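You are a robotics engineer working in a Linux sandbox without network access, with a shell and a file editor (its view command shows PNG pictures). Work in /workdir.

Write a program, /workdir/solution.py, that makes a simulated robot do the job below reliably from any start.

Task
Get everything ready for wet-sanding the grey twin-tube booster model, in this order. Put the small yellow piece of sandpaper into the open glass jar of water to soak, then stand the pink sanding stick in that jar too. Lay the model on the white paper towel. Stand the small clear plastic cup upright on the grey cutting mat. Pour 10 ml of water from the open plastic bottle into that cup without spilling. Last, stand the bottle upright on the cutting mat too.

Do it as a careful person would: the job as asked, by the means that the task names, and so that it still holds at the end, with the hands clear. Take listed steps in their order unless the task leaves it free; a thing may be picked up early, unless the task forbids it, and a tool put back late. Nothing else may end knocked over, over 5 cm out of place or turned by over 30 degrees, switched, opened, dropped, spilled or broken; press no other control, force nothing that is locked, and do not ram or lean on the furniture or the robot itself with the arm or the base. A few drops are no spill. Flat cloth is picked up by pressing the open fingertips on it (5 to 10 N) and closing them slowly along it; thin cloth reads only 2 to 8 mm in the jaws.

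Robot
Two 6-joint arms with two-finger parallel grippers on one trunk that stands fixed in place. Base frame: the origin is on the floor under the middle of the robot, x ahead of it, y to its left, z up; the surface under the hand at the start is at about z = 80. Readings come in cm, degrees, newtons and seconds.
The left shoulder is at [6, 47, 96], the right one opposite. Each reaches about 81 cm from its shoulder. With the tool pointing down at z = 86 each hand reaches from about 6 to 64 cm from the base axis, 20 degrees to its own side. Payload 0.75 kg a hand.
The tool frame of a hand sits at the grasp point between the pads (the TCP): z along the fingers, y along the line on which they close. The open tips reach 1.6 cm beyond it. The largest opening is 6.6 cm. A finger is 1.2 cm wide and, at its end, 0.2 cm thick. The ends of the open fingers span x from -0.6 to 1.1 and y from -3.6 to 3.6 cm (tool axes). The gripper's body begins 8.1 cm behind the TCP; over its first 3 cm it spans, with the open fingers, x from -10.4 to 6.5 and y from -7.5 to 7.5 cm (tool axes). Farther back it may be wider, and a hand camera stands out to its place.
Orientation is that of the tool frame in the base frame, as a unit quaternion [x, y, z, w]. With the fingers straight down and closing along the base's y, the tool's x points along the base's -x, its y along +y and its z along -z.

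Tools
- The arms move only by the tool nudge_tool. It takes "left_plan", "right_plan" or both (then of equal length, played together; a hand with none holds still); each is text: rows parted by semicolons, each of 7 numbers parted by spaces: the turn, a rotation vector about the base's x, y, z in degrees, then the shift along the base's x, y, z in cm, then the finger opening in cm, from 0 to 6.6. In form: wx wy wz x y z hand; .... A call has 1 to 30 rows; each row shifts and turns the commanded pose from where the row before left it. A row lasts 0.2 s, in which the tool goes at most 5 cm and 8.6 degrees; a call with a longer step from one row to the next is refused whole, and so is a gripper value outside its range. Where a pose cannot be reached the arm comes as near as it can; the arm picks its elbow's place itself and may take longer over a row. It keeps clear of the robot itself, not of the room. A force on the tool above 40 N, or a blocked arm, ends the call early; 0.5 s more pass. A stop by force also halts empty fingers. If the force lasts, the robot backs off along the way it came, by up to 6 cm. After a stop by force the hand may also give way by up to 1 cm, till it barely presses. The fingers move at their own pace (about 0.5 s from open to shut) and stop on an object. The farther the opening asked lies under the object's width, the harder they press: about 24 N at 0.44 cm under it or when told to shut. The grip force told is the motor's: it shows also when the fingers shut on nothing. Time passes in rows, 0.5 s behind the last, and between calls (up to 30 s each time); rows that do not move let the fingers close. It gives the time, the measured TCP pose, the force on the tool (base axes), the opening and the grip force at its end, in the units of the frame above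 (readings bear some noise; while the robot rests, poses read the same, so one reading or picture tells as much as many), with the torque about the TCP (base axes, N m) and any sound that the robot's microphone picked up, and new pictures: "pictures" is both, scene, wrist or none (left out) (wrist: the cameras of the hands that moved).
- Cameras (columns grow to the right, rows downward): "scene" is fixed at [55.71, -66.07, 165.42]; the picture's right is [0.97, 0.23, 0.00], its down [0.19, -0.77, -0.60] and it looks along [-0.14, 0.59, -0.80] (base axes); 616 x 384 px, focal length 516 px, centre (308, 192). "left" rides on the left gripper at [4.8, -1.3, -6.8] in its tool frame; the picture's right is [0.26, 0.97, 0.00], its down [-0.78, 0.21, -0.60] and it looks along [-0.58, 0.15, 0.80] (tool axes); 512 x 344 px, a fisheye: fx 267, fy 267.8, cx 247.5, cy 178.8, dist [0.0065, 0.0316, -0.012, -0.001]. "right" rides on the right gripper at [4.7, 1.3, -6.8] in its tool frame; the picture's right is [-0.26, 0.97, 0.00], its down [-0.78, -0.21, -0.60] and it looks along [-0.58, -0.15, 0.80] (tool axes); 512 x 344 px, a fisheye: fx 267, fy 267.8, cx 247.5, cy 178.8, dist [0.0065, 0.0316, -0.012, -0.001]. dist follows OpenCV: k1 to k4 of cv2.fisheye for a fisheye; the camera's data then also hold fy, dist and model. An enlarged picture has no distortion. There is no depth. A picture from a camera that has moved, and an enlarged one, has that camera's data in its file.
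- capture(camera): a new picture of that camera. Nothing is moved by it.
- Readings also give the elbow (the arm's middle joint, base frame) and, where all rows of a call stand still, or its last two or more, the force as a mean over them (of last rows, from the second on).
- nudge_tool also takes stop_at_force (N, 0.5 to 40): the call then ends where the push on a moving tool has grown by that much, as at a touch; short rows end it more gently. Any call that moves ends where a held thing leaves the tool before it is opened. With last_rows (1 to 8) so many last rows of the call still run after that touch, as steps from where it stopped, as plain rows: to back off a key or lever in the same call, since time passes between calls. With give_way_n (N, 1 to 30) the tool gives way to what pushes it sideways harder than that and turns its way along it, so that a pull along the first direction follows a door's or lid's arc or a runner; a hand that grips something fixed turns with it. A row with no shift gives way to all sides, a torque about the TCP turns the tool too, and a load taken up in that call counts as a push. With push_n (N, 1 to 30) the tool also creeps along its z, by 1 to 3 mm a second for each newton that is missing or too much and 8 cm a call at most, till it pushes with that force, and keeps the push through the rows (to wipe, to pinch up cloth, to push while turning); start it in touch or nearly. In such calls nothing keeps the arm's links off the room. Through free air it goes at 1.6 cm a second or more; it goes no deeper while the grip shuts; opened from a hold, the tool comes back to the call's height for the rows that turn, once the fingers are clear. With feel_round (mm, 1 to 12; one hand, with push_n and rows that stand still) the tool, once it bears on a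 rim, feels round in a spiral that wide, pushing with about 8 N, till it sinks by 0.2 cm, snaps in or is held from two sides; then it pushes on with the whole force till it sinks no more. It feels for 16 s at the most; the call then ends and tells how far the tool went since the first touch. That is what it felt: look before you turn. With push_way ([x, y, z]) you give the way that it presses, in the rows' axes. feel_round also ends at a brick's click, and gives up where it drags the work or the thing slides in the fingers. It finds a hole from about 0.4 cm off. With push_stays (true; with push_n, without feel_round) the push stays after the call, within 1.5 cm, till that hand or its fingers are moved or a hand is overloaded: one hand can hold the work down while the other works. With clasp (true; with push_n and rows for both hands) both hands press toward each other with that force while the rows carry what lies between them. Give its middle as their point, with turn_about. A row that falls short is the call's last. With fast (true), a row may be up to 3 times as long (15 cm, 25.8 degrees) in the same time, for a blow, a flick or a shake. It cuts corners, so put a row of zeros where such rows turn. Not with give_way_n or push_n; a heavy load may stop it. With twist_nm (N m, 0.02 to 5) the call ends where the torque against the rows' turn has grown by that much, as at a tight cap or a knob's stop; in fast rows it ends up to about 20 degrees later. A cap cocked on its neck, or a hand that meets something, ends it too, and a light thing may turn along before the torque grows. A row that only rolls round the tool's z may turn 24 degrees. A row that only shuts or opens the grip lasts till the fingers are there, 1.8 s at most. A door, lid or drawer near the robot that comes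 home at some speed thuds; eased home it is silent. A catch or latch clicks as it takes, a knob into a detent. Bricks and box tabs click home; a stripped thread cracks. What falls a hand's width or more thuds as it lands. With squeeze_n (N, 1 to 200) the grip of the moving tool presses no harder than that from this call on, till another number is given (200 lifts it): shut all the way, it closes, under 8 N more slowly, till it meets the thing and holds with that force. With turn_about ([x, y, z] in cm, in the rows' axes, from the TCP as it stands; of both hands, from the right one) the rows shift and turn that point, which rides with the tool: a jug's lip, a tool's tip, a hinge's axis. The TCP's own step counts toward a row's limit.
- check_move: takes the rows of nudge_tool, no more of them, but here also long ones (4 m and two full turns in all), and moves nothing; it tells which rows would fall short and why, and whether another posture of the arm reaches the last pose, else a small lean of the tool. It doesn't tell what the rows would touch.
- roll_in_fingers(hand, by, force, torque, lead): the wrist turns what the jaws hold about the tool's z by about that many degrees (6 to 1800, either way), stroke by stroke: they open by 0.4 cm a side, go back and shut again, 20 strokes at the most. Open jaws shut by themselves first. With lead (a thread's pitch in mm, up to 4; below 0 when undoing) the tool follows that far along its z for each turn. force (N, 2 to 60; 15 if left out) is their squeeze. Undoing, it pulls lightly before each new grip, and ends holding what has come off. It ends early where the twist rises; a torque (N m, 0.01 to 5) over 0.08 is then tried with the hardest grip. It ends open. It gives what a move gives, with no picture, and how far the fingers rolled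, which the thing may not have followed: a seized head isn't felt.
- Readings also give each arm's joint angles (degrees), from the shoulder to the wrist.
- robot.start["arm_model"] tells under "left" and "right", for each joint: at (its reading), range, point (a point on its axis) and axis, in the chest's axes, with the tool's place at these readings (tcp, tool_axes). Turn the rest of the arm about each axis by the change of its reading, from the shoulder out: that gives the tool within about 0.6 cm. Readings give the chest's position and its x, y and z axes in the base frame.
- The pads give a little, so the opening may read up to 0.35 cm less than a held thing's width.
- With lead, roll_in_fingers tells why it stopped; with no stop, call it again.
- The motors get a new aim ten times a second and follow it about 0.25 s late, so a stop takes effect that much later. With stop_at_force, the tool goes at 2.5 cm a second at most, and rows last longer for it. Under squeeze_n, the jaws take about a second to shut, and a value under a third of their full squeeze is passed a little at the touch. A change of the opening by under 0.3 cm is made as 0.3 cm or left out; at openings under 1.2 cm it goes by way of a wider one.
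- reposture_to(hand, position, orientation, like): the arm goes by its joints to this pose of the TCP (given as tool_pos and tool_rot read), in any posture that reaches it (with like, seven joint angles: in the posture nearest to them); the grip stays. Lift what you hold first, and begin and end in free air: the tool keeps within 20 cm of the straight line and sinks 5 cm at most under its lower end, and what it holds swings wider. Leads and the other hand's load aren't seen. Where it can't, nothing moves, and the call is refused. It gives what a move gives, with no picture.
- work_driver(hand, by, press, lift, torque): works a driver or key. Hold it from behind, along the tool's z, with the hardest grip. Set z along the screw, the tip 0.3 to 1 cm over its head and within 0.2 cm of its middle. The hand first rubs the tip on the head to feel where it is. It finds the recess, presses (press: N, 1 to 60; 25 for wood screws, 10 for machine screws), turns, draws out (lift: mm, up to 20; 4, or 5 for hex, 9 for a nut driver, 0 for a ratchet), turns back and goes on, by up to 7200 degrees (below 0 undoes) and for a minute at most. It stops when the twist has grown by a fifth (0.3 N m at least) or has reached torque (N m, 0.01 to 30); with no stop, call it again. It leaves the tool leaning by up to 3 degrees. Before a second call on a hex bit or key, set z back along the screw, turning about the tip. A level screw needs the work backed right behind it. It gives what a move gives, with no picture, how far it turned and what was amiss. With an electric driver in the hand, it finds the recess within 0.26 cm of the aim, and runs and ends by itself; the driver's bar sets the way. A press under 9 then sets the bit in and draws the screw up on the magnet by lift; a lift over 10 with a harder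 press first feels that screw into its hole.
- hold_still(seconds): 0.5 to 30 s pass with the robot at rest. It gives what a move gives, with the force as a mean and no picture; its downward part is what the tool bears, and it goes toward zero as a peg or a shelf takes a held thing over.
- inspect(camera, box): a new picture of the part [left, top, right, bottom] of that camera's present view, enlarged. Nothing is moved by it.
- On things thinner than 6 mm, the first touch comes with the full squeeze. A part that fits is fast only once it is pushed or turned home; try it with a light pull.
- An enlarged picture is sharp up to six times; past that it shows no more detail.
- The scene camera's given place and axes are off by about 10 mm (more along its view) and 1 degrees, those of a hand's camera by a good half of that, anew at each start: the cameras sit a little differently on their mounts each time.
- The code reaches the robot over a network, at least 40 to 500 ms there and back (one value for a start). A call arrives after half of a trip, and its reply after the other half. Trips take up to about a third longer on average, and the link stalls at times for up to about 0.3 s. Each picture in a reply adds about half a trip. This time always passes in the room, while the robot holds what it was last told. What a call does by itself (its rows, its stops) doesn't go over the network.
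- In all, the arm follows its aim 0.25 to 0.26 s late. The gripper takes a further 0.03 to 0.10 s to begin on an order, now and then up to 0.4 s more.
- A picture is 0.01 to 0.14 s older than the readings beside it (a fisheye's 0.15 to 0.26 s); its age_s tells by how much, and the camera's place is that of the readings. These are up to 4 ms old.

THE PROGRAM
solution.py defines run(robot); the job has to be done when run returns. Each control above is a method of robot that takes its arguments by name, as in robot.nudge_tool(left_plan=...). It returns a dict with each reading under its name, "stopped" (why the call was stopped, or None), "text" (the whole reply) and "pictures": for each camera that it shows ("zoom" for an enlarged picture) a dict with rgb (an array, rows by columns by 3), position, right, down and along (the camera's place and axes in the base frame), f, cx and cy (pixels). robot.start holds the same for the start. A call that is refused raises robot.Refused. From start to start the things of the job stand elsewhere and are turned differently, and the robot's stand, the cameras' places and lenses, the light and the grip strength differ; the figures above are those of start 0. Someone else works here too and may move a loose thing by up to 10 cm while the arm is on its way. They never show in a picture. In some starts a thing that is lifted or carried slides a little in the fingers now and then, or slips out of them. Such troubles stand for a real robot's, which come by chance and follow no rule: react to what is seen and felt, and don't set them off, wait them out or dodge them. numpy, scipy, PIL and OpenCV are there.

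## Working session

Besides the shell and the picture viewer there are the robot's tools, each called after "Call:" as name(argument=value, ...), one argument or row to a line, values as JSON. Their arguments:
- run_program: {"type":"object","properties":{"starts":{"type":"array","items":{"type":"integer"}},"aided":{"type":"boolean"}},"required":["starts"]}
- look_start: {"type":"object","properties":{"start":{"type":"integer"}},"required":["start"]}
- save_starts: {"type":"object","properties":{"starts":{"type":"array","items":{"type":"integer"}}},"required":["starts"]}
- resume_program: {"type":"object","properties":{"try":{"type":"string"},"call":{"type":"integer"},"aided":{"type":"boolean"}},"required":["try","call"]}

Start 0 reads:
time: 0.0
left_tool_pos: [27.73, 8.58, 105.99]
left_tool_rot: [0.001, 1.0, 0.005, -0.003]
left_force: [0.1, -0.5, 0.0]
left_moment: [0.02, -0.03, -0.03]
left_gripper_width: 6.6
left_finger_force: 0.1
left_joint angles: [60.5, 17.2, 0.0, 67.0, 0.0, 96.6, 60.4]
left_elbow: [13.21, 34.3, 122.9]
right_tool_pos: [31.66, -15.9, 105.98]
right_tool_rot: [-0.001, 1.0, -0.004, -0.004]
right_force: [-0.8, 0.1, 0.0]
right_moment: [0.01, 0.06, -0.03]
right_gripper_width: 6.6
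right_finger_force: 0.1
right_joint angles: [50.4, 9.0, 0.0, 78.5, 0.1, 93.2, 50.3]
right_elbow: [12.79, -38.8, 124.71]
chest position: [0.0, -0.0, 96.0]
chest axes: [[1.0, 0.0, 0.0], [0.0, 1.0, 0.0], [0.0, 0.0, 1.0]]
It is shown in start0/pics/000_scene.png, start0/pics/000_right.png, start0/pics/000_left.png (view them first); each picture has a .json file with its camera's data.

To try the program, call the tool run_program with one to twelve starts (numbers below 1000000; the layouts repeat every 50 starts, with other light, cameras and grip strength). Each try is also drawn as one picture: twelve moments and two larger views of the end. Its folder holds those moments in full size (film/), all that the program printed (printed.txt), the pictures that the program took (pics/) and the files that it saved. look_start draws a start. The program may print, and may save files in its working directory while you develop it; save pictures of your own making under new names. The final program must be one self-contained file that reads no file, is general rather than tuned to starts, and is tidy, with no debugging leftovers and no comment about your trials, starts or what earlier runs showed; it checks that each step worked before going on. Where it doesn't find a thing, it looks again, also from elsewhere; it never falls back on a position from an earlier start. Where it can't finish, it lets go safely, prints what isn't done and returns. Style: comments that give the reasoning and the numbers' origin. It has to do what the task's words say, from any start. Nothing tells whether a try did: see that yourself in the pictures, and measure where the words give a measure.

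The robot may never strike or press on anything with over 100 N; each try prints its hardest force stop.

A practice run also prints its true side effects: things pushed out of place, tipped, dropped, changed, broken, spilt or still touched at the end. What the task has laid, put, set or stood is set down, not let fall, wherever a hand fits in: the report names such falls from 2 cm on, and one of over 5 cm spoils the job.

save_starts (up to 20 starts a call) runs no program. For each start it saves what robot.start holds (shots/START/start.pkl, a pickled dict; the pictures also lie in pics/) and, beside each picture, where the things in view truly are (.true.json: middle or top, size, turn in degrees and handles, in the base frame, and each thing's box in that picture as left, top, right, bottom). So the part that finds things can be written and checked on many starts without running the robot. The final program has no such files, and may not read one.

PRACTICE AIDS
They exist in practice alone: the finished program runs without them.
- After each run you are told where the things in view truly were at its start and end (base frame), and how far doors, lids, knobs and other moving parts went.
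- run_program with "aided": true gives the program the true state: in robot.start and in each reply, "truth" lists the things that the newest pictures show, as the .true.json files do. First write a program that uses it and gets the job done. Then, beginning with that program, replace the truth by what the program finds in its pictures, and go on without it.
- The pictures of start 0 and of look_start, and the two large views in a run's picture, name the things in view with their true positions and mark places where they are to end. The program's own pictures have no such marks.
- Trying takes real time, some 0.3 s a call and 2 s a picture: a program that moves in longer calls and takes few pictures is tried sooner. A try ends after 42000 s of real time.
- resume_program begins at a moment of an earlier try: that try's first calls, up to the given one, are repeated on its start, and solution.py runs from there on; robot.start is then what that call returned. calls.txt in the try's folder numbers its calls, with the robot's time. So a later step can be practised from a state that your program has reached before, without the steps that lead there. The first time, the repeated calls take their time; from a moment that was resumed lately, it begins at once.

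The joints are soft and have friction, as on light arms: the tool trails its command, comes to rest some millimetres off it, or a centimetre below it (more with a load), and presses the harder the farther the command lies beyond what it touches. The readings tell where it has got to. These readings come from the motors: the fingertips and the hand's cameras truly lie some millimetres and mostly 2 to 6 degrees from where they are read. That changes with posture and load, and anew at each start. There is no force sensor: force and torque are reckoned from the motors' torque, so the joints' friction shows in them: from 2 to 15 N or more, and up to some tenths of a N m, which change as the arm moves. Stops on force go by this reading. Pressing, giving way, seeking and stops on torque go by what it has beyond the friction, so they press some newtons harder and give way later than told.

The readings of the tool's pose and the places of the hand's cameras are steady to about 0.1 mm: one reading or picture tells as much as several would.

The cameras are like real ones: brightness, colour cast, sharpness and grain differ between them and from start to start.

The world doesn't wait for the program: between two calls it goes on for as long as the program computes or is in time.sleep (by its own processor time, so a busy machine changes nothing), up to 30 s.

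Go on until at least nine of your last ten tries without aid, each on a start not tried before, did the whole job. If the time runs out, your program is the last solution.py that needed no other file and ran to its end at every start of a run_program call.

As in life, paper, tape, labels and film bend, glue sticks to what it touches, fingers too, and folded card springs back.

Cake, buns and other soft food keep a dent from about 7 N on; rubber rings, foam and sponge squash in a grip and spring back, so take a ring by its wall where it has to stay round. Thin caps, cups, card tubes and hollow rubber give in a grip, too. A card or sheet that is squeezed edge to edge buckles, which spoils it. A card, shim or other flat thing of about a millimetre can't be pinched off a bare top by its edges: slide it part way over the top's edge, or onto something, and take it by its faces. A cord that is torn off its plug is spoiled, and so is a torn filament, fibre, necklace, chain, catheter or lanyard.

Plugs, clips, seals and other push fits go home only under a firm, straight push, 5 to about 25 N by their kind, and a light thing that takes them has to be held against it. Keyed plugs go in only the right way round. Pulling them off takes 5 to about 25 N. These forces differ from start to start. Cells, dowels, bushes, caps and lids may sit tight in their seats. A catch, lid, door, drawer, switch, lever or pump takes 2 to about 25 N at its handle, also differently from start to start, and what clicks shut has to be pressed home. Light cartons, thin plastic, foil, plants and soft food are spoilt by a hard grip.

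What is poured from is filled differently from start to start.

```bash
cd /workdir; ls -laR . | head -50; cat start0/pics/*.json; nproc; free -g; python3 -c "import cv2, numpy, scipy; print(cv2.__version__, numpy.__version__, scipy.__version__)"; pip list 2>/dev/null
```

```text
.:
total 16
drwxr-xr-x  4 agent agent 4096 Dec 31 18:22 .
drwxr-xr-x 22 root  root  4096 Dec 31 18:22 ..
drwxr-xr-x  2 agent agent 4096 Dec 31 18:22 pics
drwxr-xr-x  3 agent agent 4096 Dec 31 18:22 start0

./pics:
total 8
drwxr-xr-x 2 agent agent 4096 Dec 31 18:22 .
drwxr-xr-x 4 agent agent 4096 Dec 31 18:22 ..

./start0:
total 12
drwxr-xr-x 3 agent agent 4096 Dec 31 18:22 .
drwxr-xr-x 4 agent agent 4096 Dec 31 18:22 ..
drwxr-xr-x 2 agent agent 4096 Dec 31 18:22 pics

./start0/pics:
total 932
drwxr-xr-x 2 agent agent   4096 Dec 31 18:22 .
drwxr-xr-x 3 agent agent   4096 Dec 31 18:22 ..
-rw-r--r-- 1 agent agent    269 Jan  1  1970 000_left.json
-rw-r--r-- 1 agent agent 272007 Jan  1  1970 000_left.png
-rw-r--r-- 1 agent agent    273 Jan  1  1970 000_right.json
-rw-r--r-- 1 agent agent 249302 Jan  1  1970 000_right.png
-rw-r--r-- 1 agent agent    195 Jan  1  1970 000_scene.json
-rw-r--r-- 1 agent agent 409284 Jan  1  1970 000_scene.png
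{"position": [22.98, 7.28, 112.76], "right": [-0.2539, 0.9672, 0.0118], "down": [0.7781, 0.197, 0.5964], "along": [0.5745, 0.1606, -0.8026], "f": 267.0, "cx": 247.5, "cy": 178.8, "fy": 267.8, "dist": [0.0065, 0.0316, -0.012, -0.001], "model": "fisheye", "age_s": 0.191}{"position": [27.02, -14.58, 112.84], "right": [0.2546, 0.967, -0.0095], "down": [0.7802, -0.1996, 0.5929], "along": [0.5714, -0.1583, -0.8052], "f": 267.0, "cx": 247.5, "cy": 178.8, "fy": 267.8, "dist": [0.0065, 0.0316, -0.012, -0.001], "model": "fisheye", "age_s": 0.207}{"position": [55.71, -66.07, 165.42], "right": [0.9722, 0.2341, 0.0], "down": [0.1864, -0.7742, -0.6049], "along": [-0.1416, 0.5881, -0.7963], "f": 515.7, "cx": 308.0, "cy": 192.0, "age_s": 0.05}2
               total        used        free      shared  buff/cache   available
Mem:               3           0           3           0           0           3
Swap:              0           0           0
4.12.0 2.3.5 1.16.1
```

View /workdir/start0/pics/000_scene.png

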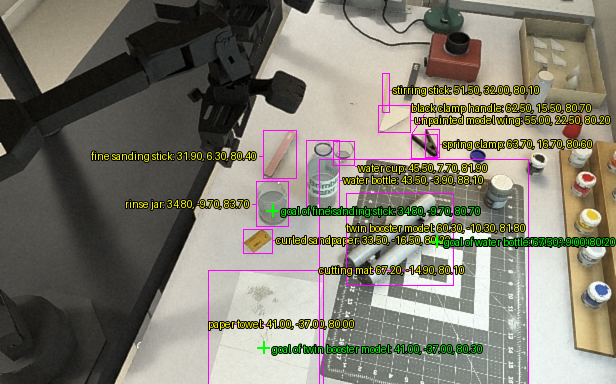

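View /workdir/start0/pics/000_right.png

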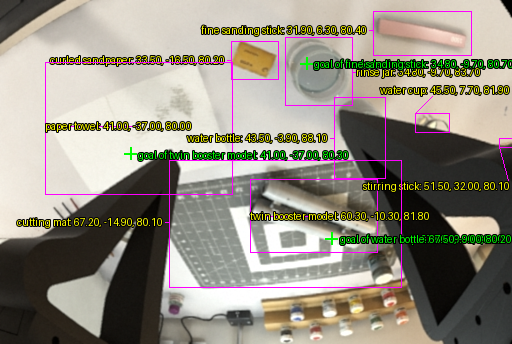

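View /workdir/start0/pics/000_left.png

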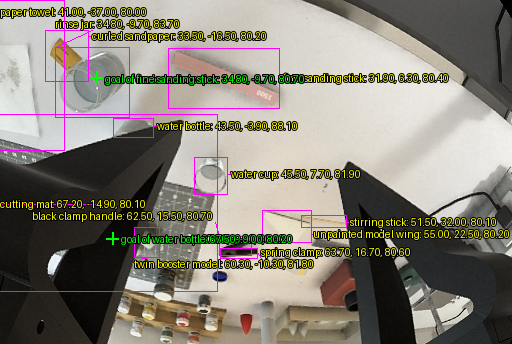

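Call:
save_starts(
  starts=[0,1,2,3,4,5,6,7,8,9,10,11,12,13,14,15,16,17,18,19],
)

```text
shots/0: start.pkl, pics/000_scene.true.json, pics/000_right.true.json, pics/000_left.true.json
shots/1: start.pkl, pics/000_scene.true.json, pics/000_right.true.json, pics/000_left.true.json
shots/2: start.pkl, pics/000_scene.true.json, pics/000_right.true.json, pics/000_left.true.json
shots/3: start.pkl, pics/000_scene.true.json, pics/000_right.true.json, pics/000_left.true.json
shots/4: start.pkl, pics/000_scene.true.json, pics/000_right.true.json, pics/000_left.true.json
shots/5: start.pkl, pics/000_scene.true.json, pics/000_right.true.json, pics/000_left.true.json
shots/6: start.pkl, pics/000_scene.true.json, pics/000_right.true.json, pics/000_left.true.json
shots/7: start.pkl, pics/000_scene.true.json, pics/000_right.true.json, pics/000_left.true.json
shots/8: start.pkl, pics/000_scene.true.json, pics/000_right.true.json, pics/000_left.true.json
shots/9: start.pkl, pics/000_scene.true.json, pics/000_right.true.json, pics/000_left.true.json
shots/10: start.pkl, pics/000_scene.true.json, pics/000_right.true.json, pics/000_left.true.json
shots/11: start.pkl, pics/000_scene.true.json, pics/000_right.true.json, pics/000_left.true.json
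shots/12: start.pkl, pics/000_scene.true.json, pics/000_right.true.json, pics/000_left.true.json
shots/13: start.pkl, pics/000_scene.true.json, pics/000_right.true.json, pics/000_left.true.json
shots/14: start.pkl, pics/000_scene.true.json, pics/000_right.true.json, pics/000_left.true.json
shots/15: start.pkl, pics/000_scene.true.json, pics/000_right.true.json, pics/000_left.true.json
shots/16: start.pkl, pics/000_scene.true.json, pics/000_right.true.json, pics/000_left.true.json
shots/17: start.pkl, pics/000_scene.true.json, pics/000_right.true.json, pics/000_left.true.json
shots/18: start.pkl, pics/000_scene.true.json, pics/000_right.true.json, pics/000_left.true.json
shots/19: start.pkl, pics/000_scene.true.json, pics/000_right.true.json, pics/000_left.true.json
```

```bash
cd /workdir; mkdir -p dev; cat > dev/layouts.py <<'E'
import json,glob,pickle,sys,os
names=['curled sandpaper','rinse jar','fine sanding stick','twin booster model','paper towel','water cup','water bottle','cutting mat']
def truth(s):
    T={}
    for c in ['left','right','scene']:
        for t in json.load(open(f'shots/{s}/pics/000_{c}.true.json'))['things']:
            k=t['name']+('_top' if 'top' in t else '')
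            T[k]=t
    return T
if __name__=='__main__':
  S=sorted(int(x) for x in os.listdir('shots'))
  for n in names+['cutting mat_top','unpainted model wing','spring clamp','stirring stick']:
    print(n)
    for s in S:
        t=truth(s).get(n)
        if t: print('  ',s,t.get('centre',t.get('top')),t.get('size'),t.get('yaw'),t.get('own_corners',''),t.get('top_z',''))
        else: print('  ',s,None)
  print(set(k for s in S for k in truth(s)))
  for s in S:
    d=pickle.load(open(f'shots/{s}/start.pkl','rb'))
    print(s,d['left_tool_pos'],d['right_tool_pos'],d['scene']['position'],d['scene']['along'],d['scene']['f'],d['left']['f'],d['chest position'])
E
python3 dev/layouts.py
python3 -c "
import cv2,numpy as np
ims=[cv2.imread(f'shots/{s}/pics/000_scene.png') for s in range(12)]
cv2.imwrite('dev/m.png',np.vstack([np.hstack(ims[i*3:i*3+3]) for i in range(4)]))
"
```

```text
curled sandpaper
   0 [33.5, -16.5, 80.2] None None [[33.5, -13.6, 80.0], [30.8, -17.6, 80.0], [33.6, -19.4, 80.0], [36.2, -15.4, 80.0]] 80.5
   1 [33.5, -21.5, 80.2] None None [[33.5, -18.6, 80.0], [30.8, -22.6, 80.0], [33.6, -24.4, 80.0], [36.2, -20.4, 80.0]] 80.5
   2 [33.5, -16.5, 80.2] None None [[33.5, -13.6, 80.0], [30.8, -17.6, 80.0], [33.6, -19.4, 80.0], [36.2, -15.4, 80.0]] 80.5
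   3 [33.5, -16.5, 80.2] None None [[33.5, -13.6, 80.0], [30.8, -17.6, 80.0], [33.6, -19.4, 80.0], [36.2, -15.4, 80.0]] 80.5
   4 [33.5, -21.5, 80.2] None None [[33.5, -18.6, 80.0], [30.8, -22.6, 80.0], [33.6, -24.4, 80.0], [36.2, -20.4, 80.0]] 80.5
   5 [33.5, -16.5, 80.2] None None [[33.5, -13.6, 80.0], [30.8, -17.6, 80.0], [33.6, -19.4, 80.0], [36.2, -15.4, 80.0]] 80.5
   6 [33.5, -21.5, 80.2] None None [[33.5, -18.6, 80.0], [30.8, -22.6, 80.0], [33.6, -24.4, 80.0], [36.2, -20.4, 80.0]] 80.5
   7 [33.5, -21.5, 80.2] None None [[33.5, -18.6, 80.0], [30.8, -22.6, 80.0], [33.6, -24.4, 80.0], [36.2, -20.4, 80.0]] 80.5
   8 [33.5, -16.5, 80.2] None None [[33.5, -13.6, 80.0], [30.8, -17.6, 80.0], [33.6, -19.4, 80.0], [36.2, -15.4, 80.0]] 80.5
   9 [33.5, -16.5, 80.2] None None [[33.5, -13.6, 80.0], [30.8, -17.6, 80.0], [33.6, -19.4, 80.0], [36.2, -15.4, 80.0]] 80.5
   10 [33.5, -16.5, 80.2] None None [[33.5, -13.6, 80.0], [30.8, -17.6, 80.0], [33.6, -19.4, 80.0], [36.2, -15.4, 80.0]] 80.5
   11 [33.5, -21.5, 80.2] None None [[33.5, -18.6, 80.0], [30.8, -22.6, 80.0], [33.6, -24.4, 80.0], [36.2, -20.4, 80.0]] 80.5
   12 [33.5, -16.5, 80.2] None None [[33.5, -13.6, 80.0], [30.8, -17.6, 80.0], [33.6, -19.4, 80.0], [36.2, -15.4, 80.0]] 80.5
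   13 [38.5, -21.5, 80.2] None None [[38.5, -18.6, 80.0], [35.8, -22.6, 80.0], [38.6, -24.4, 80.0], [41.2, -20.4, 80.0]] 80.5
   14 [33.5, -16.5, 80.2] None None [[33.5, -13.6, 80.0], [30.8, -17.6, 80.0], [33.6, -19.4, 80.0], [36.2, -15.4, 80.0]] 80.5
   15 [33.5, -16.5, 80.2] None None [[33.5, -13.6, 80.0], [30.8, -17.6, 80.0], [33.6, -19.4, 80.0], [36.2, -15.4, 80.0]] 80.5
   16 [33.5, -16.5, 80.2] None None [[33.5, -13.6, 80.0], [30.8, -17.6, 80.0], [33.6, -19.4, 80.0], [36.2, -15.4, 80.0]] 80.5
   17 [33.5, -16.5, 80.2] None None [[33.5, -13.6, 80.0], [30.8, -17.6, 80.0], [33.6, -19.4, 80.0], [36.2, -15.4, 80.0]] 80.5
   18 [33.5, -16.5, 80.2] None None [[33.5, -13.6, 80.0], [30.8, -17.6, 80.0], [33.6, -19.4, 80.0], [36.2, -15.4, 80.0]] 80.5
   19 [33.5, -16.5, 80.2] None None [[33.5, -13.6, 80.0], [30.8, -17.6, 80.0], [33.6, -19.4, 80.0], [36.2, -15.4, 80.0]] 80.5
rinse jar
   0 [34.8, -9.7, 83.7] [6.0, 6.0, 7.4] -178.0  
   1 [44.6, -23.8, 83.7] [6.0, 6.0, 7.4] -1.0  
   2 [44.2, -3.1, 83.7] [6.0, 6.0, 7.4] -81.0  
   3 [41.7, -13.8, 83.7] [6.0, 6.0, 7.4] -61.0  
   4 [45.2, -13.5, 83.7] [6.0, 6.0, 7.4] 122.0  
   5 [43.2, -17.6, 83.7] [6.0, 6.0, 7.4] -145.0  
   6 [42.5, -20.3, 83.7] [6.0, 6.0, 7.4] 56.0  
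   7 [35.3, -14.4, 83.7] [6.0, 6.0, 7.4] -7.0  
   8 [44.8, -13.3, 83.7] [6.0, 6.0, 7.4] 166.0  
   9 [44.9, -18.0, 83.7] [6.0, 6.0, 7.4] 4.0  
   10 [32.3, -8.5, 83.7] [6.0, 6.0, 7.4] 51.0  
   11 [42.1, -20.3, 83.7] [6.0, 6.0, 7.4] 118.0  
   12 [27.5, -9.3, 83.7] [6.0, 6.0, 7.4] 48.0  
   13 [40.1, -10.5, 83.7] [6.0, 6.0, 7.4] -76.0  
   14 [38.0, -6.2, 83.7] [6.0, 6.0, 7.4] 121.0  
   15 [41.2, -13.3, 83.7] [6.0, 6.0, 7.4] 100.0  
   16 [42.1, -7.0, 83.7] [6.0, 6.0, 7.4] -31.0  
   17 [37.4, 2.9, 83.7] [6.0, 6.0, 7.4] -74.0  
   18 [45.5, -9.1, 83.7] [6.0, 6.0, 7.4] 118.0  
   19 [33.8, -2.7, 83.7] [6.0, 6.0, 7.4] 91.0  
fine sanding stick
   0 [31.9, 6.3, 80.4] [14.0, 1.9, 0.8] -98.0  
   1 [27.1, 0.3, 80.4] [14.0, 1.9, 0.8] -149.0  
   2 [23.2, -12.9, 80.4] [14.0, 1.9, 0.8] 67.0  
   3 [29.0, 6.8, 80.4] [14.0, 1.9, 0.8] -133.0  
   4 [31.6, 1.5, 80.4] [14.0, 1.9, 0.8] -96.0  
   5 [27.5, 7.4, 80.4] [14.0, 1.9, 0.8] 102.0  
   6 [25.7, -10.1, 80.4] [14.0, 1.9, 0.8] 147.0  
   7 [24.5, 1.5, 80.4] [14.0, 1.9, 0.8] -127.0  
   8 [30.0, 8.1, 80.4] [14.0, 1.9, 0.8] -3.0  
   9 [32.2, 3.4, 80.4] [14.0, 1.9, 0.8] 91.0  
   10 [26.0, 5.7, 80.4] [14.0, 1.9, 0.8] -94.0  
   11 [25.3, -9.7, 80.4] [14.0, 1.9, 0.8] 89.0  
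   12 [31.2, 2.8, 80.4] [14.0, 1.9, 0.8] 164.0  
   13 [30.4, -1.6, 80.4] [14.0, 1.9, 0.8] -120.0  
   14 [25.6, 7.7, 80.4] [14.0, 1.9, 0.8] 140.0  
   15 [25.1, -16.3, 80.4] [14.0, 1.9, 0.8] 59.0  
   16 [25.0, -6.5, 80.4] [14.0, 1.9, 0.8] 140.0  
   17 [33.5, -10.6, 80.4] [14.0, 1.9, 0.8] -11.0  
   18 [28.0, -7.5, 80.4] [14.0, 1.9, 0.8] -163.0  
   19 [24.8, 10.4, 80.4] [14.0, 1.9, 0.8] 89.0  
twin booster model
   0 [60.3, -10.3, 81.8] [22.2, 7.5, 3.3] -126.0  
   1 [60.3, -15.3, 81.8] [22.2, 7.5, 3.3] -126.0  
   2 [60.3, -10.3, 81.8] [22.2, 7.5, 3.3] -126.0  
   3 [60.3, -10.4, 81.8] [22.2, 7.5, 3.3] -126.0  
   4 [60.3, -15.3, 81.8] [22.2, 7.5, 3.3] -126.0  
   5 [60.3, -10.3, 81.8] [22.2, 7.5, 3.3] -126.0  
   6 [60.3, -15.3, 81.8] [22.2, 7.5, 3.3] -126.0  
   7 [60.3, -15.4, 81.8] [22.2, 7.5, 3.3] -126.0  
   8 [60.3, -10.3, 81.8] [22.2, 7.5, 3.3] -126.0  
   9 [60.3, -10.4, 81.8] [22.2, 7.5, 3.3] -126.0  
   10 [60.3, -10.4, 81.8] [22.2, 7.5, 3.3] -126.0  
   11 [60.3, -15.4, 81.8] [22.2, 7.5, 3.3] -126.0  
   12 [60.3, -10.4, 81.8] [22.2, 7.5, 3.3] -126.0  
   13 [65.3, -15.4, 81.8] [22.2, 7.5, 3.3] -126.0  
   14 [60.3, -10.3, 81.8] [22.2, 7.5, 3.3] -126.0  
   15 [60.3, -10.3, 81.8] [22.2, 7.5, 3.3] -126.0  
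   16 [60.3, -10.3, 81.8] [22.2, 7.5, 3.3] -126.0  
   17 [60.3, -10.3, 81.8] [22.2, 7.5, 3.3] -126.0  
   18 [60.3, -10.4, 81.8] [22.2, 7.5, 3.3] -126.0  
   19 [60.3, -10.3, 81.8] [22.2, 7.5, 3.3] -126.0  
paper towel
   0 [41.0, -37.0, 80.0] None None [[32.4, -23.5, 80.3], [34.1, -51.4, 80.1], [49.6, -50.5, 80.0], [47.9, -22.6, 80.3]] 80.3
   1 [41.0, -42.0, 80.0] None None [[32.4, -28.5, 80.3], [34.1, -56.4, 80.1], [49.6, -55.5, 80.0], [47.9, -27.6, 80.3]] 80.3
   2 [41.0, -37.0, 80.0] None None [[32.4, -23.5, 80.3], [34.1, -51.4, 80.1], [49.6, -50.5, 80.0], [47.9, -22.6, 80.3]] 80.3
   3 [41.0, -37.0, 80.0] None None [[32.4, -23.6, 80.3], [34.1, -51.4, 80.1], [49.6, -50.5, 80.0], [47.9, -22.6, 80.3]] 80.3
   4 [41.0, -42.0, 80.0] None None [[32.4, -28.5, 80.3], [34.1, -56.4, 80.1], [49.6, -55.5, 80.0], [47.9, -27.6, 80.3]] 80.3
   5 [41.0, -37.0, 80.0] None None [[32.4, -23.5, 80.3], [34.1, -51.4, 80.1], [49.6, -50.5, 80.0], [47.9, -22.6, 80.3]] 80.3
   6 [41.0, -42.0, 80.0] None None [[32.4, -28.5, 80.3], [34.1, -56.4, 80.1], [49.6, -55.5, 80.0], [47.9, -27.6, 80.3]] 80.3
   7 [41.0, -42.0, 80.0] None None [[32.4, -28.6, 80.3], [34.1, -56.4, 80.1], [49.6, -55.5, 80.0], [47.9, -27.6, 80.3]] 80.3
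   8 [41.0, -37.0, 80.0] None None [[32.4, -23.5, 80.3], [34.1, -51.4, 80.1], [49.6, -50.5, 80.0], [47.9, -22.6, 80.3]] 80.3
   9 [41.0, -37.0, 80.0] None None [[32.4, -23.6, 80.3], [34.1, -51.4, 80.1], [49.6, -50.5, 80.0], [47.9, -22.6, 80.3]] 80.3
   10 [41.0, -37.0, 80.0] None None [[32.4, -23.6, 80.3], [34.1, -51.4, 80.1], [49.6, -50.5, 80.0], [47.9, -22.6, 80.3]] 80.3
   11 [41.0, -42.0, 80.0] None None [[32.4, -28.6, 80.3], [34.1, -56.4, 80.1], [49.6, -55.5, 80.0], [47.9, -27.6, 80.3]] 80.3
   12 [41.0, -37.0, 80.0] None None [[32.4, -23.6, 80.3], [34.1, -51.4, 80.1], [49.6, -50.5, 80.0], [47.9, -22.6, 80.3]] 80.3
   13 [46.0, -42.0, 80.0] None None [[37.4, -28.6, 80.3], [39.1, -56.4, 80.1], [54.6, -55.5, 80.0], [52.9, -27.6, 80.3]] 80.3
   14 [41.0, -37.0, 80.0] None None [[32.4, -23.5, 80.3], [34.1, -51.4, 80.1], [49.6, -50.5, 80.0], [47.9, -22.6, 80.3]] 80.3
   15 [41.0, -37.0, 80.0] None None [[32.4, -23.5, 80.3], [34.1, -51.4, 80.1], [49.6, -50.5, 80.0], [47.9, -22.6, 80.3]] 80.3
   16 [41.0, -37.0, 80.0] None None [[32.4, -23.5, 80.3], [34.1, -51.4, 80.1], [49.6, -50.5, 80.0], [47.9, -22.6, 80.3]] 80.3
   17 [41.0, -37.0, 80.0] None None [[32.4, -23.5, 80.3], [34.1, -51.4, 80.1], [49.6, -50.5, 80.0], [47.9, -22.6, 80.3]] 80.3
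   18 [41.0, -37.0, 80.0] None None [[32.4, -23.6, 80.3], [34.1, -51.4, 80.1], [49.6, -50.5, 80.0], [47.9, -22.6, 80.3]] 80.3
   19 [41.0, -37.0, 80.0] None None [[32.4, -23.5, 80.3], [34.1, -51.4, 80.1], [49.6, -50.5, 80.0], [47.9, -22.6, 80.3]] 80.3
water cup
   0 [45.5, 7.7, 81.9] [4.5, 4.4, 3.8] 168.0  
   1 [39.1, -4.8, 81.9] [4.5, 4.4, 3.8] -44.0  
   2 [34.4, 3.0, 81.9] [4.5, 4.4, 3.8] 83.0  
   3 [45.5, -2.8, 81.9] [4.5, 4.4, 3.8] 175.0  
   4 [43.3, 0.7, 81.9] [4.5, 4.4, 3.8] -147.0  
   5 [41.8, -2.7, 81.9] [4.5, 4.4, 3.8] 63.0  
   6 [45.5, 7.7, 81.9] [4.5, 4.4, 3.8] 172.0  
   7 [33.7, 5.4, 81.9] [4.5, 4.4, 3.8] -24.0  
   8 [35.9, -1.0, 81.9] [4.5, 4.4, 3.8] 145.0  
   9 [45.2, -1.8, 81.9] [4.5, 4.4, 3.8] -48.0  
   10 [39.6, 1.7, 81.9] [4.5, 4.4, 3.8] 14.0  
   11 [33.7, -11.9, 81.9] [4.5, 4.4, 3.8] 149.0  
   12 [42.4, -8.1, 81.9] [4.5, 4.4, 3.8] -43.0  
   13 [41.3, -0.4, 81.9] [4.5, 4.4, 3.8] -2.0  
   14 [46.9, 7.5, 81.9] [4.5, 4.4, 3.8] -63.0  
   15 [41.3, 1.2, 81.9] [4.5, 4.4, 3.8] 68.0  
   16 [46.9, 12.3, 81.9] [4.5, 4.4, 3.8] 171.0  
   17 [45.9, 3.8, 81.9] [4.5, 4.4, 3.8] 18.0  
   18 [39.7, 1.9, 81.9] [4.5, 4.4, 3.8] -34.0  
   19 [41.7, -13.3, 81.9] [4.5, 4.4, 3.8] -24.0  
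water bottle
   0 [43.5, -3.9, 88.1] [6.2, 6.2, 16.3] 44.0  
   1 [34.8, 11.2, 88.1] [6.2, 6.2, 16.3] -74.0  
   2 [45.5, 12.6, 88.1] [6.2, 6.2, 16.3] -7.0  
   3 [38.4, 22.2, 88.1] [6.2, 6.2, 16.3] 86.0  
   4 [43.8, 12.4, 88.1] [6.2, 6.2, 16.3] 161.0  
   5 [46.5, 19.4, 88.1] [6.2, 6.2, 16.3] -85.0  
   6 [41.9, -4.6, 88.1] [6.2, 6.2, 16.3] -100.0  
   7 [42.5, 3.9, 88.1] [6.2, 6.2, 16.3] -51.0  
   8 [45.1, 12.8, 88.1] [6.2, 6.2, 16.3] -149.0  
   9 [45.1, 18.1, 88.1] [6.2, 6.2, 16.3] 29.0  
   10 [41.2, 22.2, 88.1] [6.2, 6.2, 16.3] -13.0  
   11 [38.4, -2.6, 88.1] [6.2, 6.2, 16.3] -105.0  
   12 [45.0, 14.1, 88.1] [6.2, 6.2, 16.3] 89.0  
   13 [48.0, 15.2, 88.1] [6.2, 6.2, 16.3] -130.0  
   14 [45.6, 15.8, 88.1] [6.2, 6.2, 16.3] -88.0  
   15 [27.1, 5.9, 88.1] [6.2, 6.2, 16.3] 81.0  
   16 [38.9, 17.7, 88.1] [6.2, 6.2, 16.3] 63.0  
   17 [41.7, 19.8, 88.1] [6.2, 6.2, 16.3] 27.0  
   18 [37.7, 15.7, 88.1] [6.2, 6.2, 16.3] -9.0  
   19 [43.4, -0.1, 88.1] [6.2, 6.2, 16.3] -44.0  
cutting mat
   0 [67.2, -14.9, 80.1] [48.4, 33.1, 0.2] -90.0  
   1 [67.2, -19.9, 80.1] [48.4, 33.1, 0.2] -90.0  
   2 [67.2, -14.9, 80.1] [48.4, 33.1, 0.2] -90.0  
   3 [67.2, -14.9, 80.1] [48.4, 33.1, 0.2] -90.0  
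   4 None
   5 [67.2, -14.9, 80.1] [48.4, 33.1, 0.2] -90.0  
   6 None
   7 None
   8 [67.2, -14.9, 80.1] [48.4, 33.1, 0.2] -90.0  
   9 [67.2, -14.9, 80.1] [48.4, 33.1, 0.2] -90.0  
   10 [67.2, -14.9, 80.1] [48.4, 33.1, 0.2] -90.0  
   11 None
   12 None
   13 [72.2, -19.9, 80.1] [48.4, 33.1, 0.2] -90.0  
   14 [67.2, -14.9, 80.1] [48.4, 33.1, 0.2] -90.0  
   15 None
   16 None
   17 [67.2, -14.9, 80.1] [48.4, 33.1, 0.2] -90.0  
   18 [67.2, -14.9, 80.1] [48.4, 33.1, 0.2] -90.0  
   19 None
cutting mat_top
   0 [67.5, -9.0, 80.2] [30.0, 30.0] -90.0  
   1 [67.5, -14.0, 80.2] [30.0, 30.0] -90.0  
   2 [67.5, -9.0, 80.2] [30.0, 30.0] -90.0  
   3 [67.5, -9.0, 80.2] [30.0, 30.0] -90.0  
   4 [67.5, -14.0, 80.2] [30.0, 30.0] -90.0  
   5 [67.5, -9.0, 80.2] [30.0, 30.0] -90.0  
   6 [67.5, -14.0, 80.2] [30.0, 30.0] -90.0  
   7 [67.5, -14.0, 80.2] [30.0, 30.0] -90.0  
   8 [67.5, -9.0, 80.2] [30.0, 30.0] -90.0  
   9 [67.5, -9.0, 80.2] [30.0, 30.0] -90.0  
   10 [67.5, -9.0, 80.2] [30.0, 30.0] -90.0  
   11 [67.5, -14.0, 80.2] [30.0, 30.0] -90.0  
   12 [67.5, -9.0, 80.2] [30.0, 30.0] -90.0  
   13 [72.5, -14.0, 80.2] [30.0, 30.0] -90.0  
   14 [67.5, -9.0, 80.2] [30.0, 30.0] -90.0  
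   15 [67.5, -9.0, 80.2] [30.0, 30.0] -90.0  
   16 [67.5, -9.0, 80.2] [30.0, 30.0] -90.0  
   17 [67.5, -9.0, 80.2] [30.0, 30.0] -90.0  
   18 [67.5, -9.0, 80.2] [30.0, 30.0] -90.0  
   19 [67.5, -9.0, 80.2] [30.0, 30.0] -90.0  
unpainted model wing
   0 [55.0, 22.5, 80.2] [9.0, 5.6, 0.4] -95.0  
   1 [55.0, 17.5, 80.2] [9.0, 5.6, 0.4] -95.0  
   2 [55.0, 22.5, 80.2] [9.0, 5.6, 0.4] -95.0  
   3 [55.0, 22.5, 80.2] [9.0, 5.6, 0.4] -95.0  
   4 [55.0, 17.5, 80.2] [9.0, 5.6, 0.4] -95.0  
   5 [55.0, 22.5, 80.2] [9.0, 5.6, 0.4] -95.0  
   6 [55.0, 17.5, 80.2] [9.0, 5.6, 0.4] -95.0  
   7 [55.0, 17.5, 80.2] [9.0, 5.6, 0.4] -95.0  
   8 [55.0, 22.5, 80.2] [9.0, 5.6, 0.4] -95.0  
   9 [55.0, 22.5, 80.2] [9.0, 5.6, 0.4] -95.0  
   10 [55.0, 22.5, 80.2] [9.0, 5.6, 0.4] -95.0  
   11 [55.0, 17.5, 80.2] [9.0, 5.6, 0.4] -95.0  
   12 [55.0, 22.5, 80.2] [9.0, 5.6, 0.4] -95.0  
   13 [60.0, 17.5, 80.2] [9.0, 5.6, 0.4] -95.0  
   14 [55.0, 22.5, 80.2] [9.0, 5.6, 0.4] -95.0  
   15 [55.0, 22.5, 80.2] [9.0, 5.6, 0.4] -95.0  
   16 [55.0, 22.5, 80.2] [9.0, 5.6, 0.4] -95.0  
   17 [55.0, 22.5, 80.2] [9.0, 5.6, 0.4] -95.0  
   18 [55.0, 22.5, 80.2] [9.0, 5.6, 0.4] -95.0  
   19 [55.0, 22.5, 80.2] [9.0, 5.6, 0.4] -95.0  
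spring clamp
   0 [63.7, 16.7, 80.6] [7.4, 2.8, 1.3] -52.0  
   1 [63.7, 11.7, 80.6] [7.4, 2.8, 1.3] -52.0  
   2 [63.7, 16.7, 80.6] [7.4, 2.8, 1.3] -52.0  
   3 [63.7, 16.7, 80.6] [7.4, 2.8, 1.3] -52.0  
   4 [63.7, 11.7, 80.6] [7.4, 2.8, 1.3] -52.0  
   5 None
   6 [63.7, 11.7, 80.6] [7.4, 2.8, 1.3] -52.0  
   7 None
   8 [63.7, 16.7, 80.6] [7.4, 2.8, 1.3] -52.0  
   9 None
   10 None
   11 None
   12 None
   13 None
   14 None
   15 None
   16 None
   17 [63.7, 16.7, 80.6] [7.4, 2.8, 1.3] -52.0  
   18 None
   19 None
stirring stick
   0 [51.5, 32.0, 80.1] [14.0, 0.6, 0.2] -87.0  
   1 [51.5, 27.0, 80.1] [14.0, 0.6, 0.2] -87.0  
   2 [51.5, 32.0, 80.1] [14.0, 0.6, 0.2] -87.0  
   3 [51.5, 32.0, 80.1] [14.0, 0.6, 0.2] -87.0  
   4 [51.5, 27.0, 80.1] [14.0, 0.6, 0.2] -87.0  
   5 [51.5, 32.0, 80.1] [14.0, 0.6, 0.2] -87.0  
   6 [51.5, 27.0, 80.1] [14.0, 0.6, 0.2] -87.0  
   7 [51.5, 27.0, 80.1] [14.0, 0.6, 0.2] -87.0  
   8 [51.5, 32.0, 80.1] [14.0, 0.6, 0.2] -87.0  
   9 [51.5, 32.0, 80.1] [14.0, 0.6, 0.2] -87.0  
   10 None
   11 [51.5, 27.0, 80.1] [14.0, 0.6, 0.2] -87.0  
   12 [51.5, 32.0, 80.1] [14.0, 0.6, 0.2] -87.0  
   13 [56.5, 27.0, 80.1] [14.0, 0.6, 0.2] -87.0  
   14 [51.5, 32.0, 80.1] [14.0, 0.6, 0.2] -87.0  
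   15 [51.5, 32.0, 80.1] [14.0, 0.6, 0.2] -87.0  
   16 [51.5, 32.0, 80.1] [14.0, 0.6, 0.2] -87.0  
   17 [51.5, 32.0, 80.1] [14.0, 0.6, 0.2] -87.0  
   18 [51.5, 32.0, 80.1] [14.0, 0.6, 0.2] -87.0  
   19 None
{'fine sanding stick', 'display base', 'paper towel', 'twin booster model', 'spring clamp', 'cutting mat', 'cutting mat_top', 'unpainted model wing', 'curled sandpaper', 'rinse jar', 'black clamp handle', 'water bottle', 'stirring stick', 'water cup'}Traceback (most recent call last):
  File "/workdir/dev/layouts.py", line 21, in <module>
    print(s,d['left_tool_pos'],d['right_tool_pos'],d['scene']['position'],d['scene']['along'],d['scene']['f'],d['left']['f'],d['chest position'])
                                                   ~^^^^^^^^^
KeyError: 'scene'
```

View /workdir/dev/m.png

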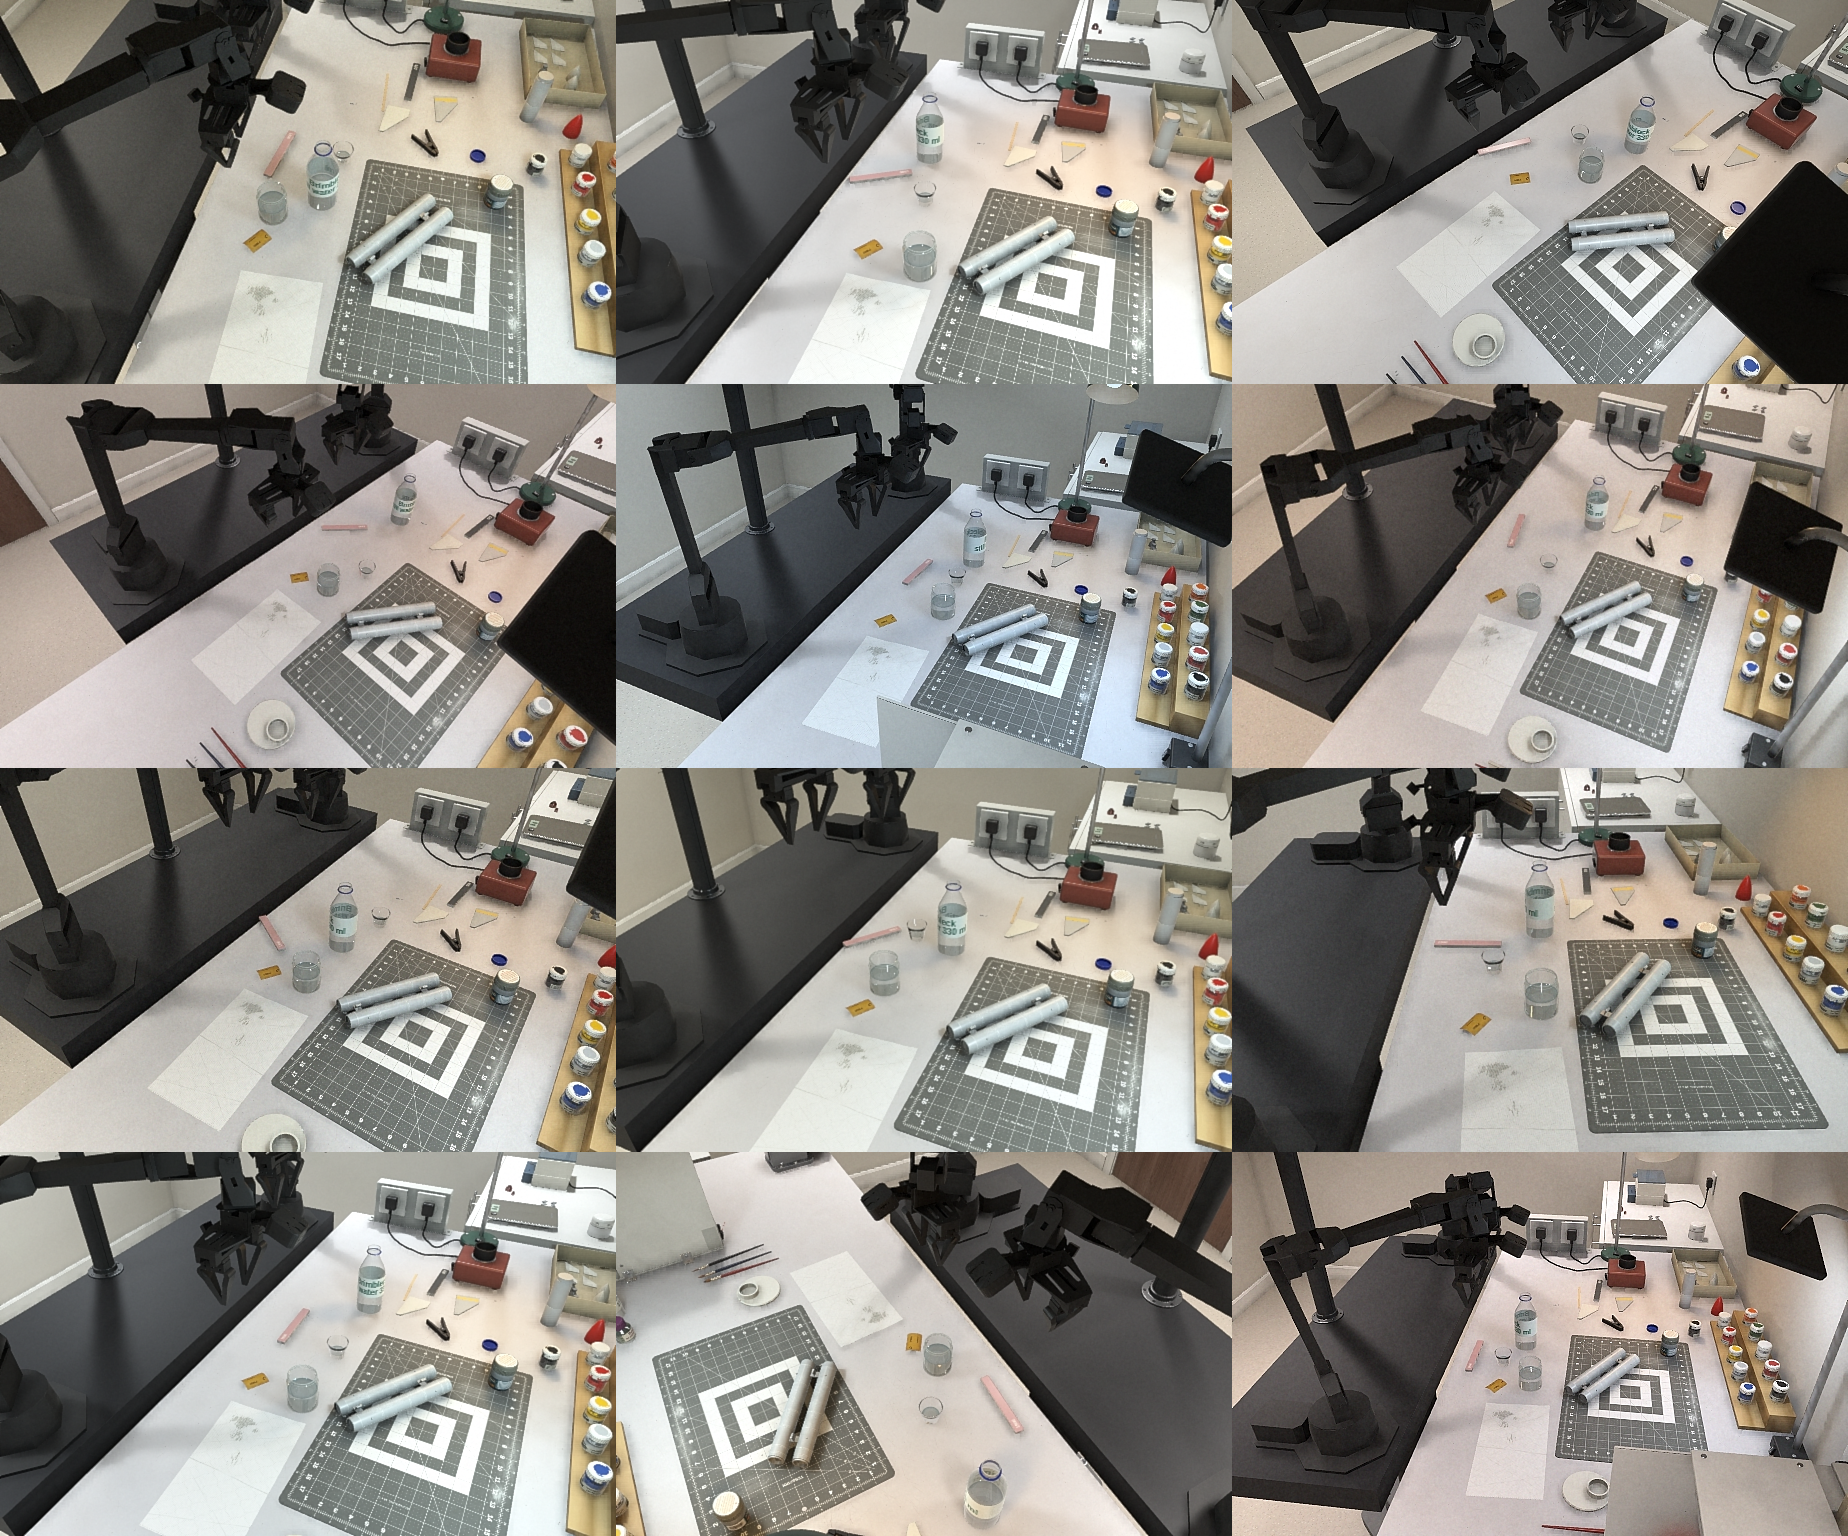

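Call:
save_starts(
  starts=[20,21,22,23,24,25,26,27,28,29,30,31,32,33,34],
)

```text
shots/20: start.pkl, pics/000_scene.true.json, pics/000_right.true.json, pics/000_left.true.json
shots/21: start.pkl, pics/000_scene.true.json, pics/000_right.true.json, pics/000_left.true.json
shots/22: start.pkl, pics/000_scene.true.json, pics/000_right.true.json, pics/000_left.true.json
shots/23: start.pkl, pics/000_scene.true.json, pics/000_right.true.json, pics/000_left.true.json
shots/24: start.pkl, pics/000_scene.true.json, pics/000_right.true.json, pics/000_left.true.json
shots/25: start.pkl, pics/000_scene.true.json, pics/000_right.true.json, pics/000_left.true.json
shots/26: start.pkl, pics/000_scene.true.json, pics/000_right.true.json, pics/000_left.true.json
shots/27: start.pkl, pics/000_scene.true.json, pics/000_right.true.json, pics/000_left.true.json
shots/28: start.pkl, pics/000_scene.true.json, pics/000_right.true.json, pics/000_left.true.json
shots/29: start.pkl, pics/000_scene.true.json, pics/000_right.true.json, pics/000_left.true.json
shots/30: start.pkl, pics/000_scene.true.json, pics/000_right.true.json, pics/000_left.true.json
shots/31: start.pkl, pics/000_scene.true.json, pics/000_right.true.json, pics/000_left.true.json
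shots/32: start.pkl, pics/000_scene.true.json, pics/000_right.true.json, pics/000_left.true.json
shots/33: start.pkl, pics/000_scene.true.json, pics/000_right.true.json, pics/000_left.true.json
shots/34: start.pkl, pics/000_scene.true.json, pics/000_right.true.json, pics/000_left.true.json
```

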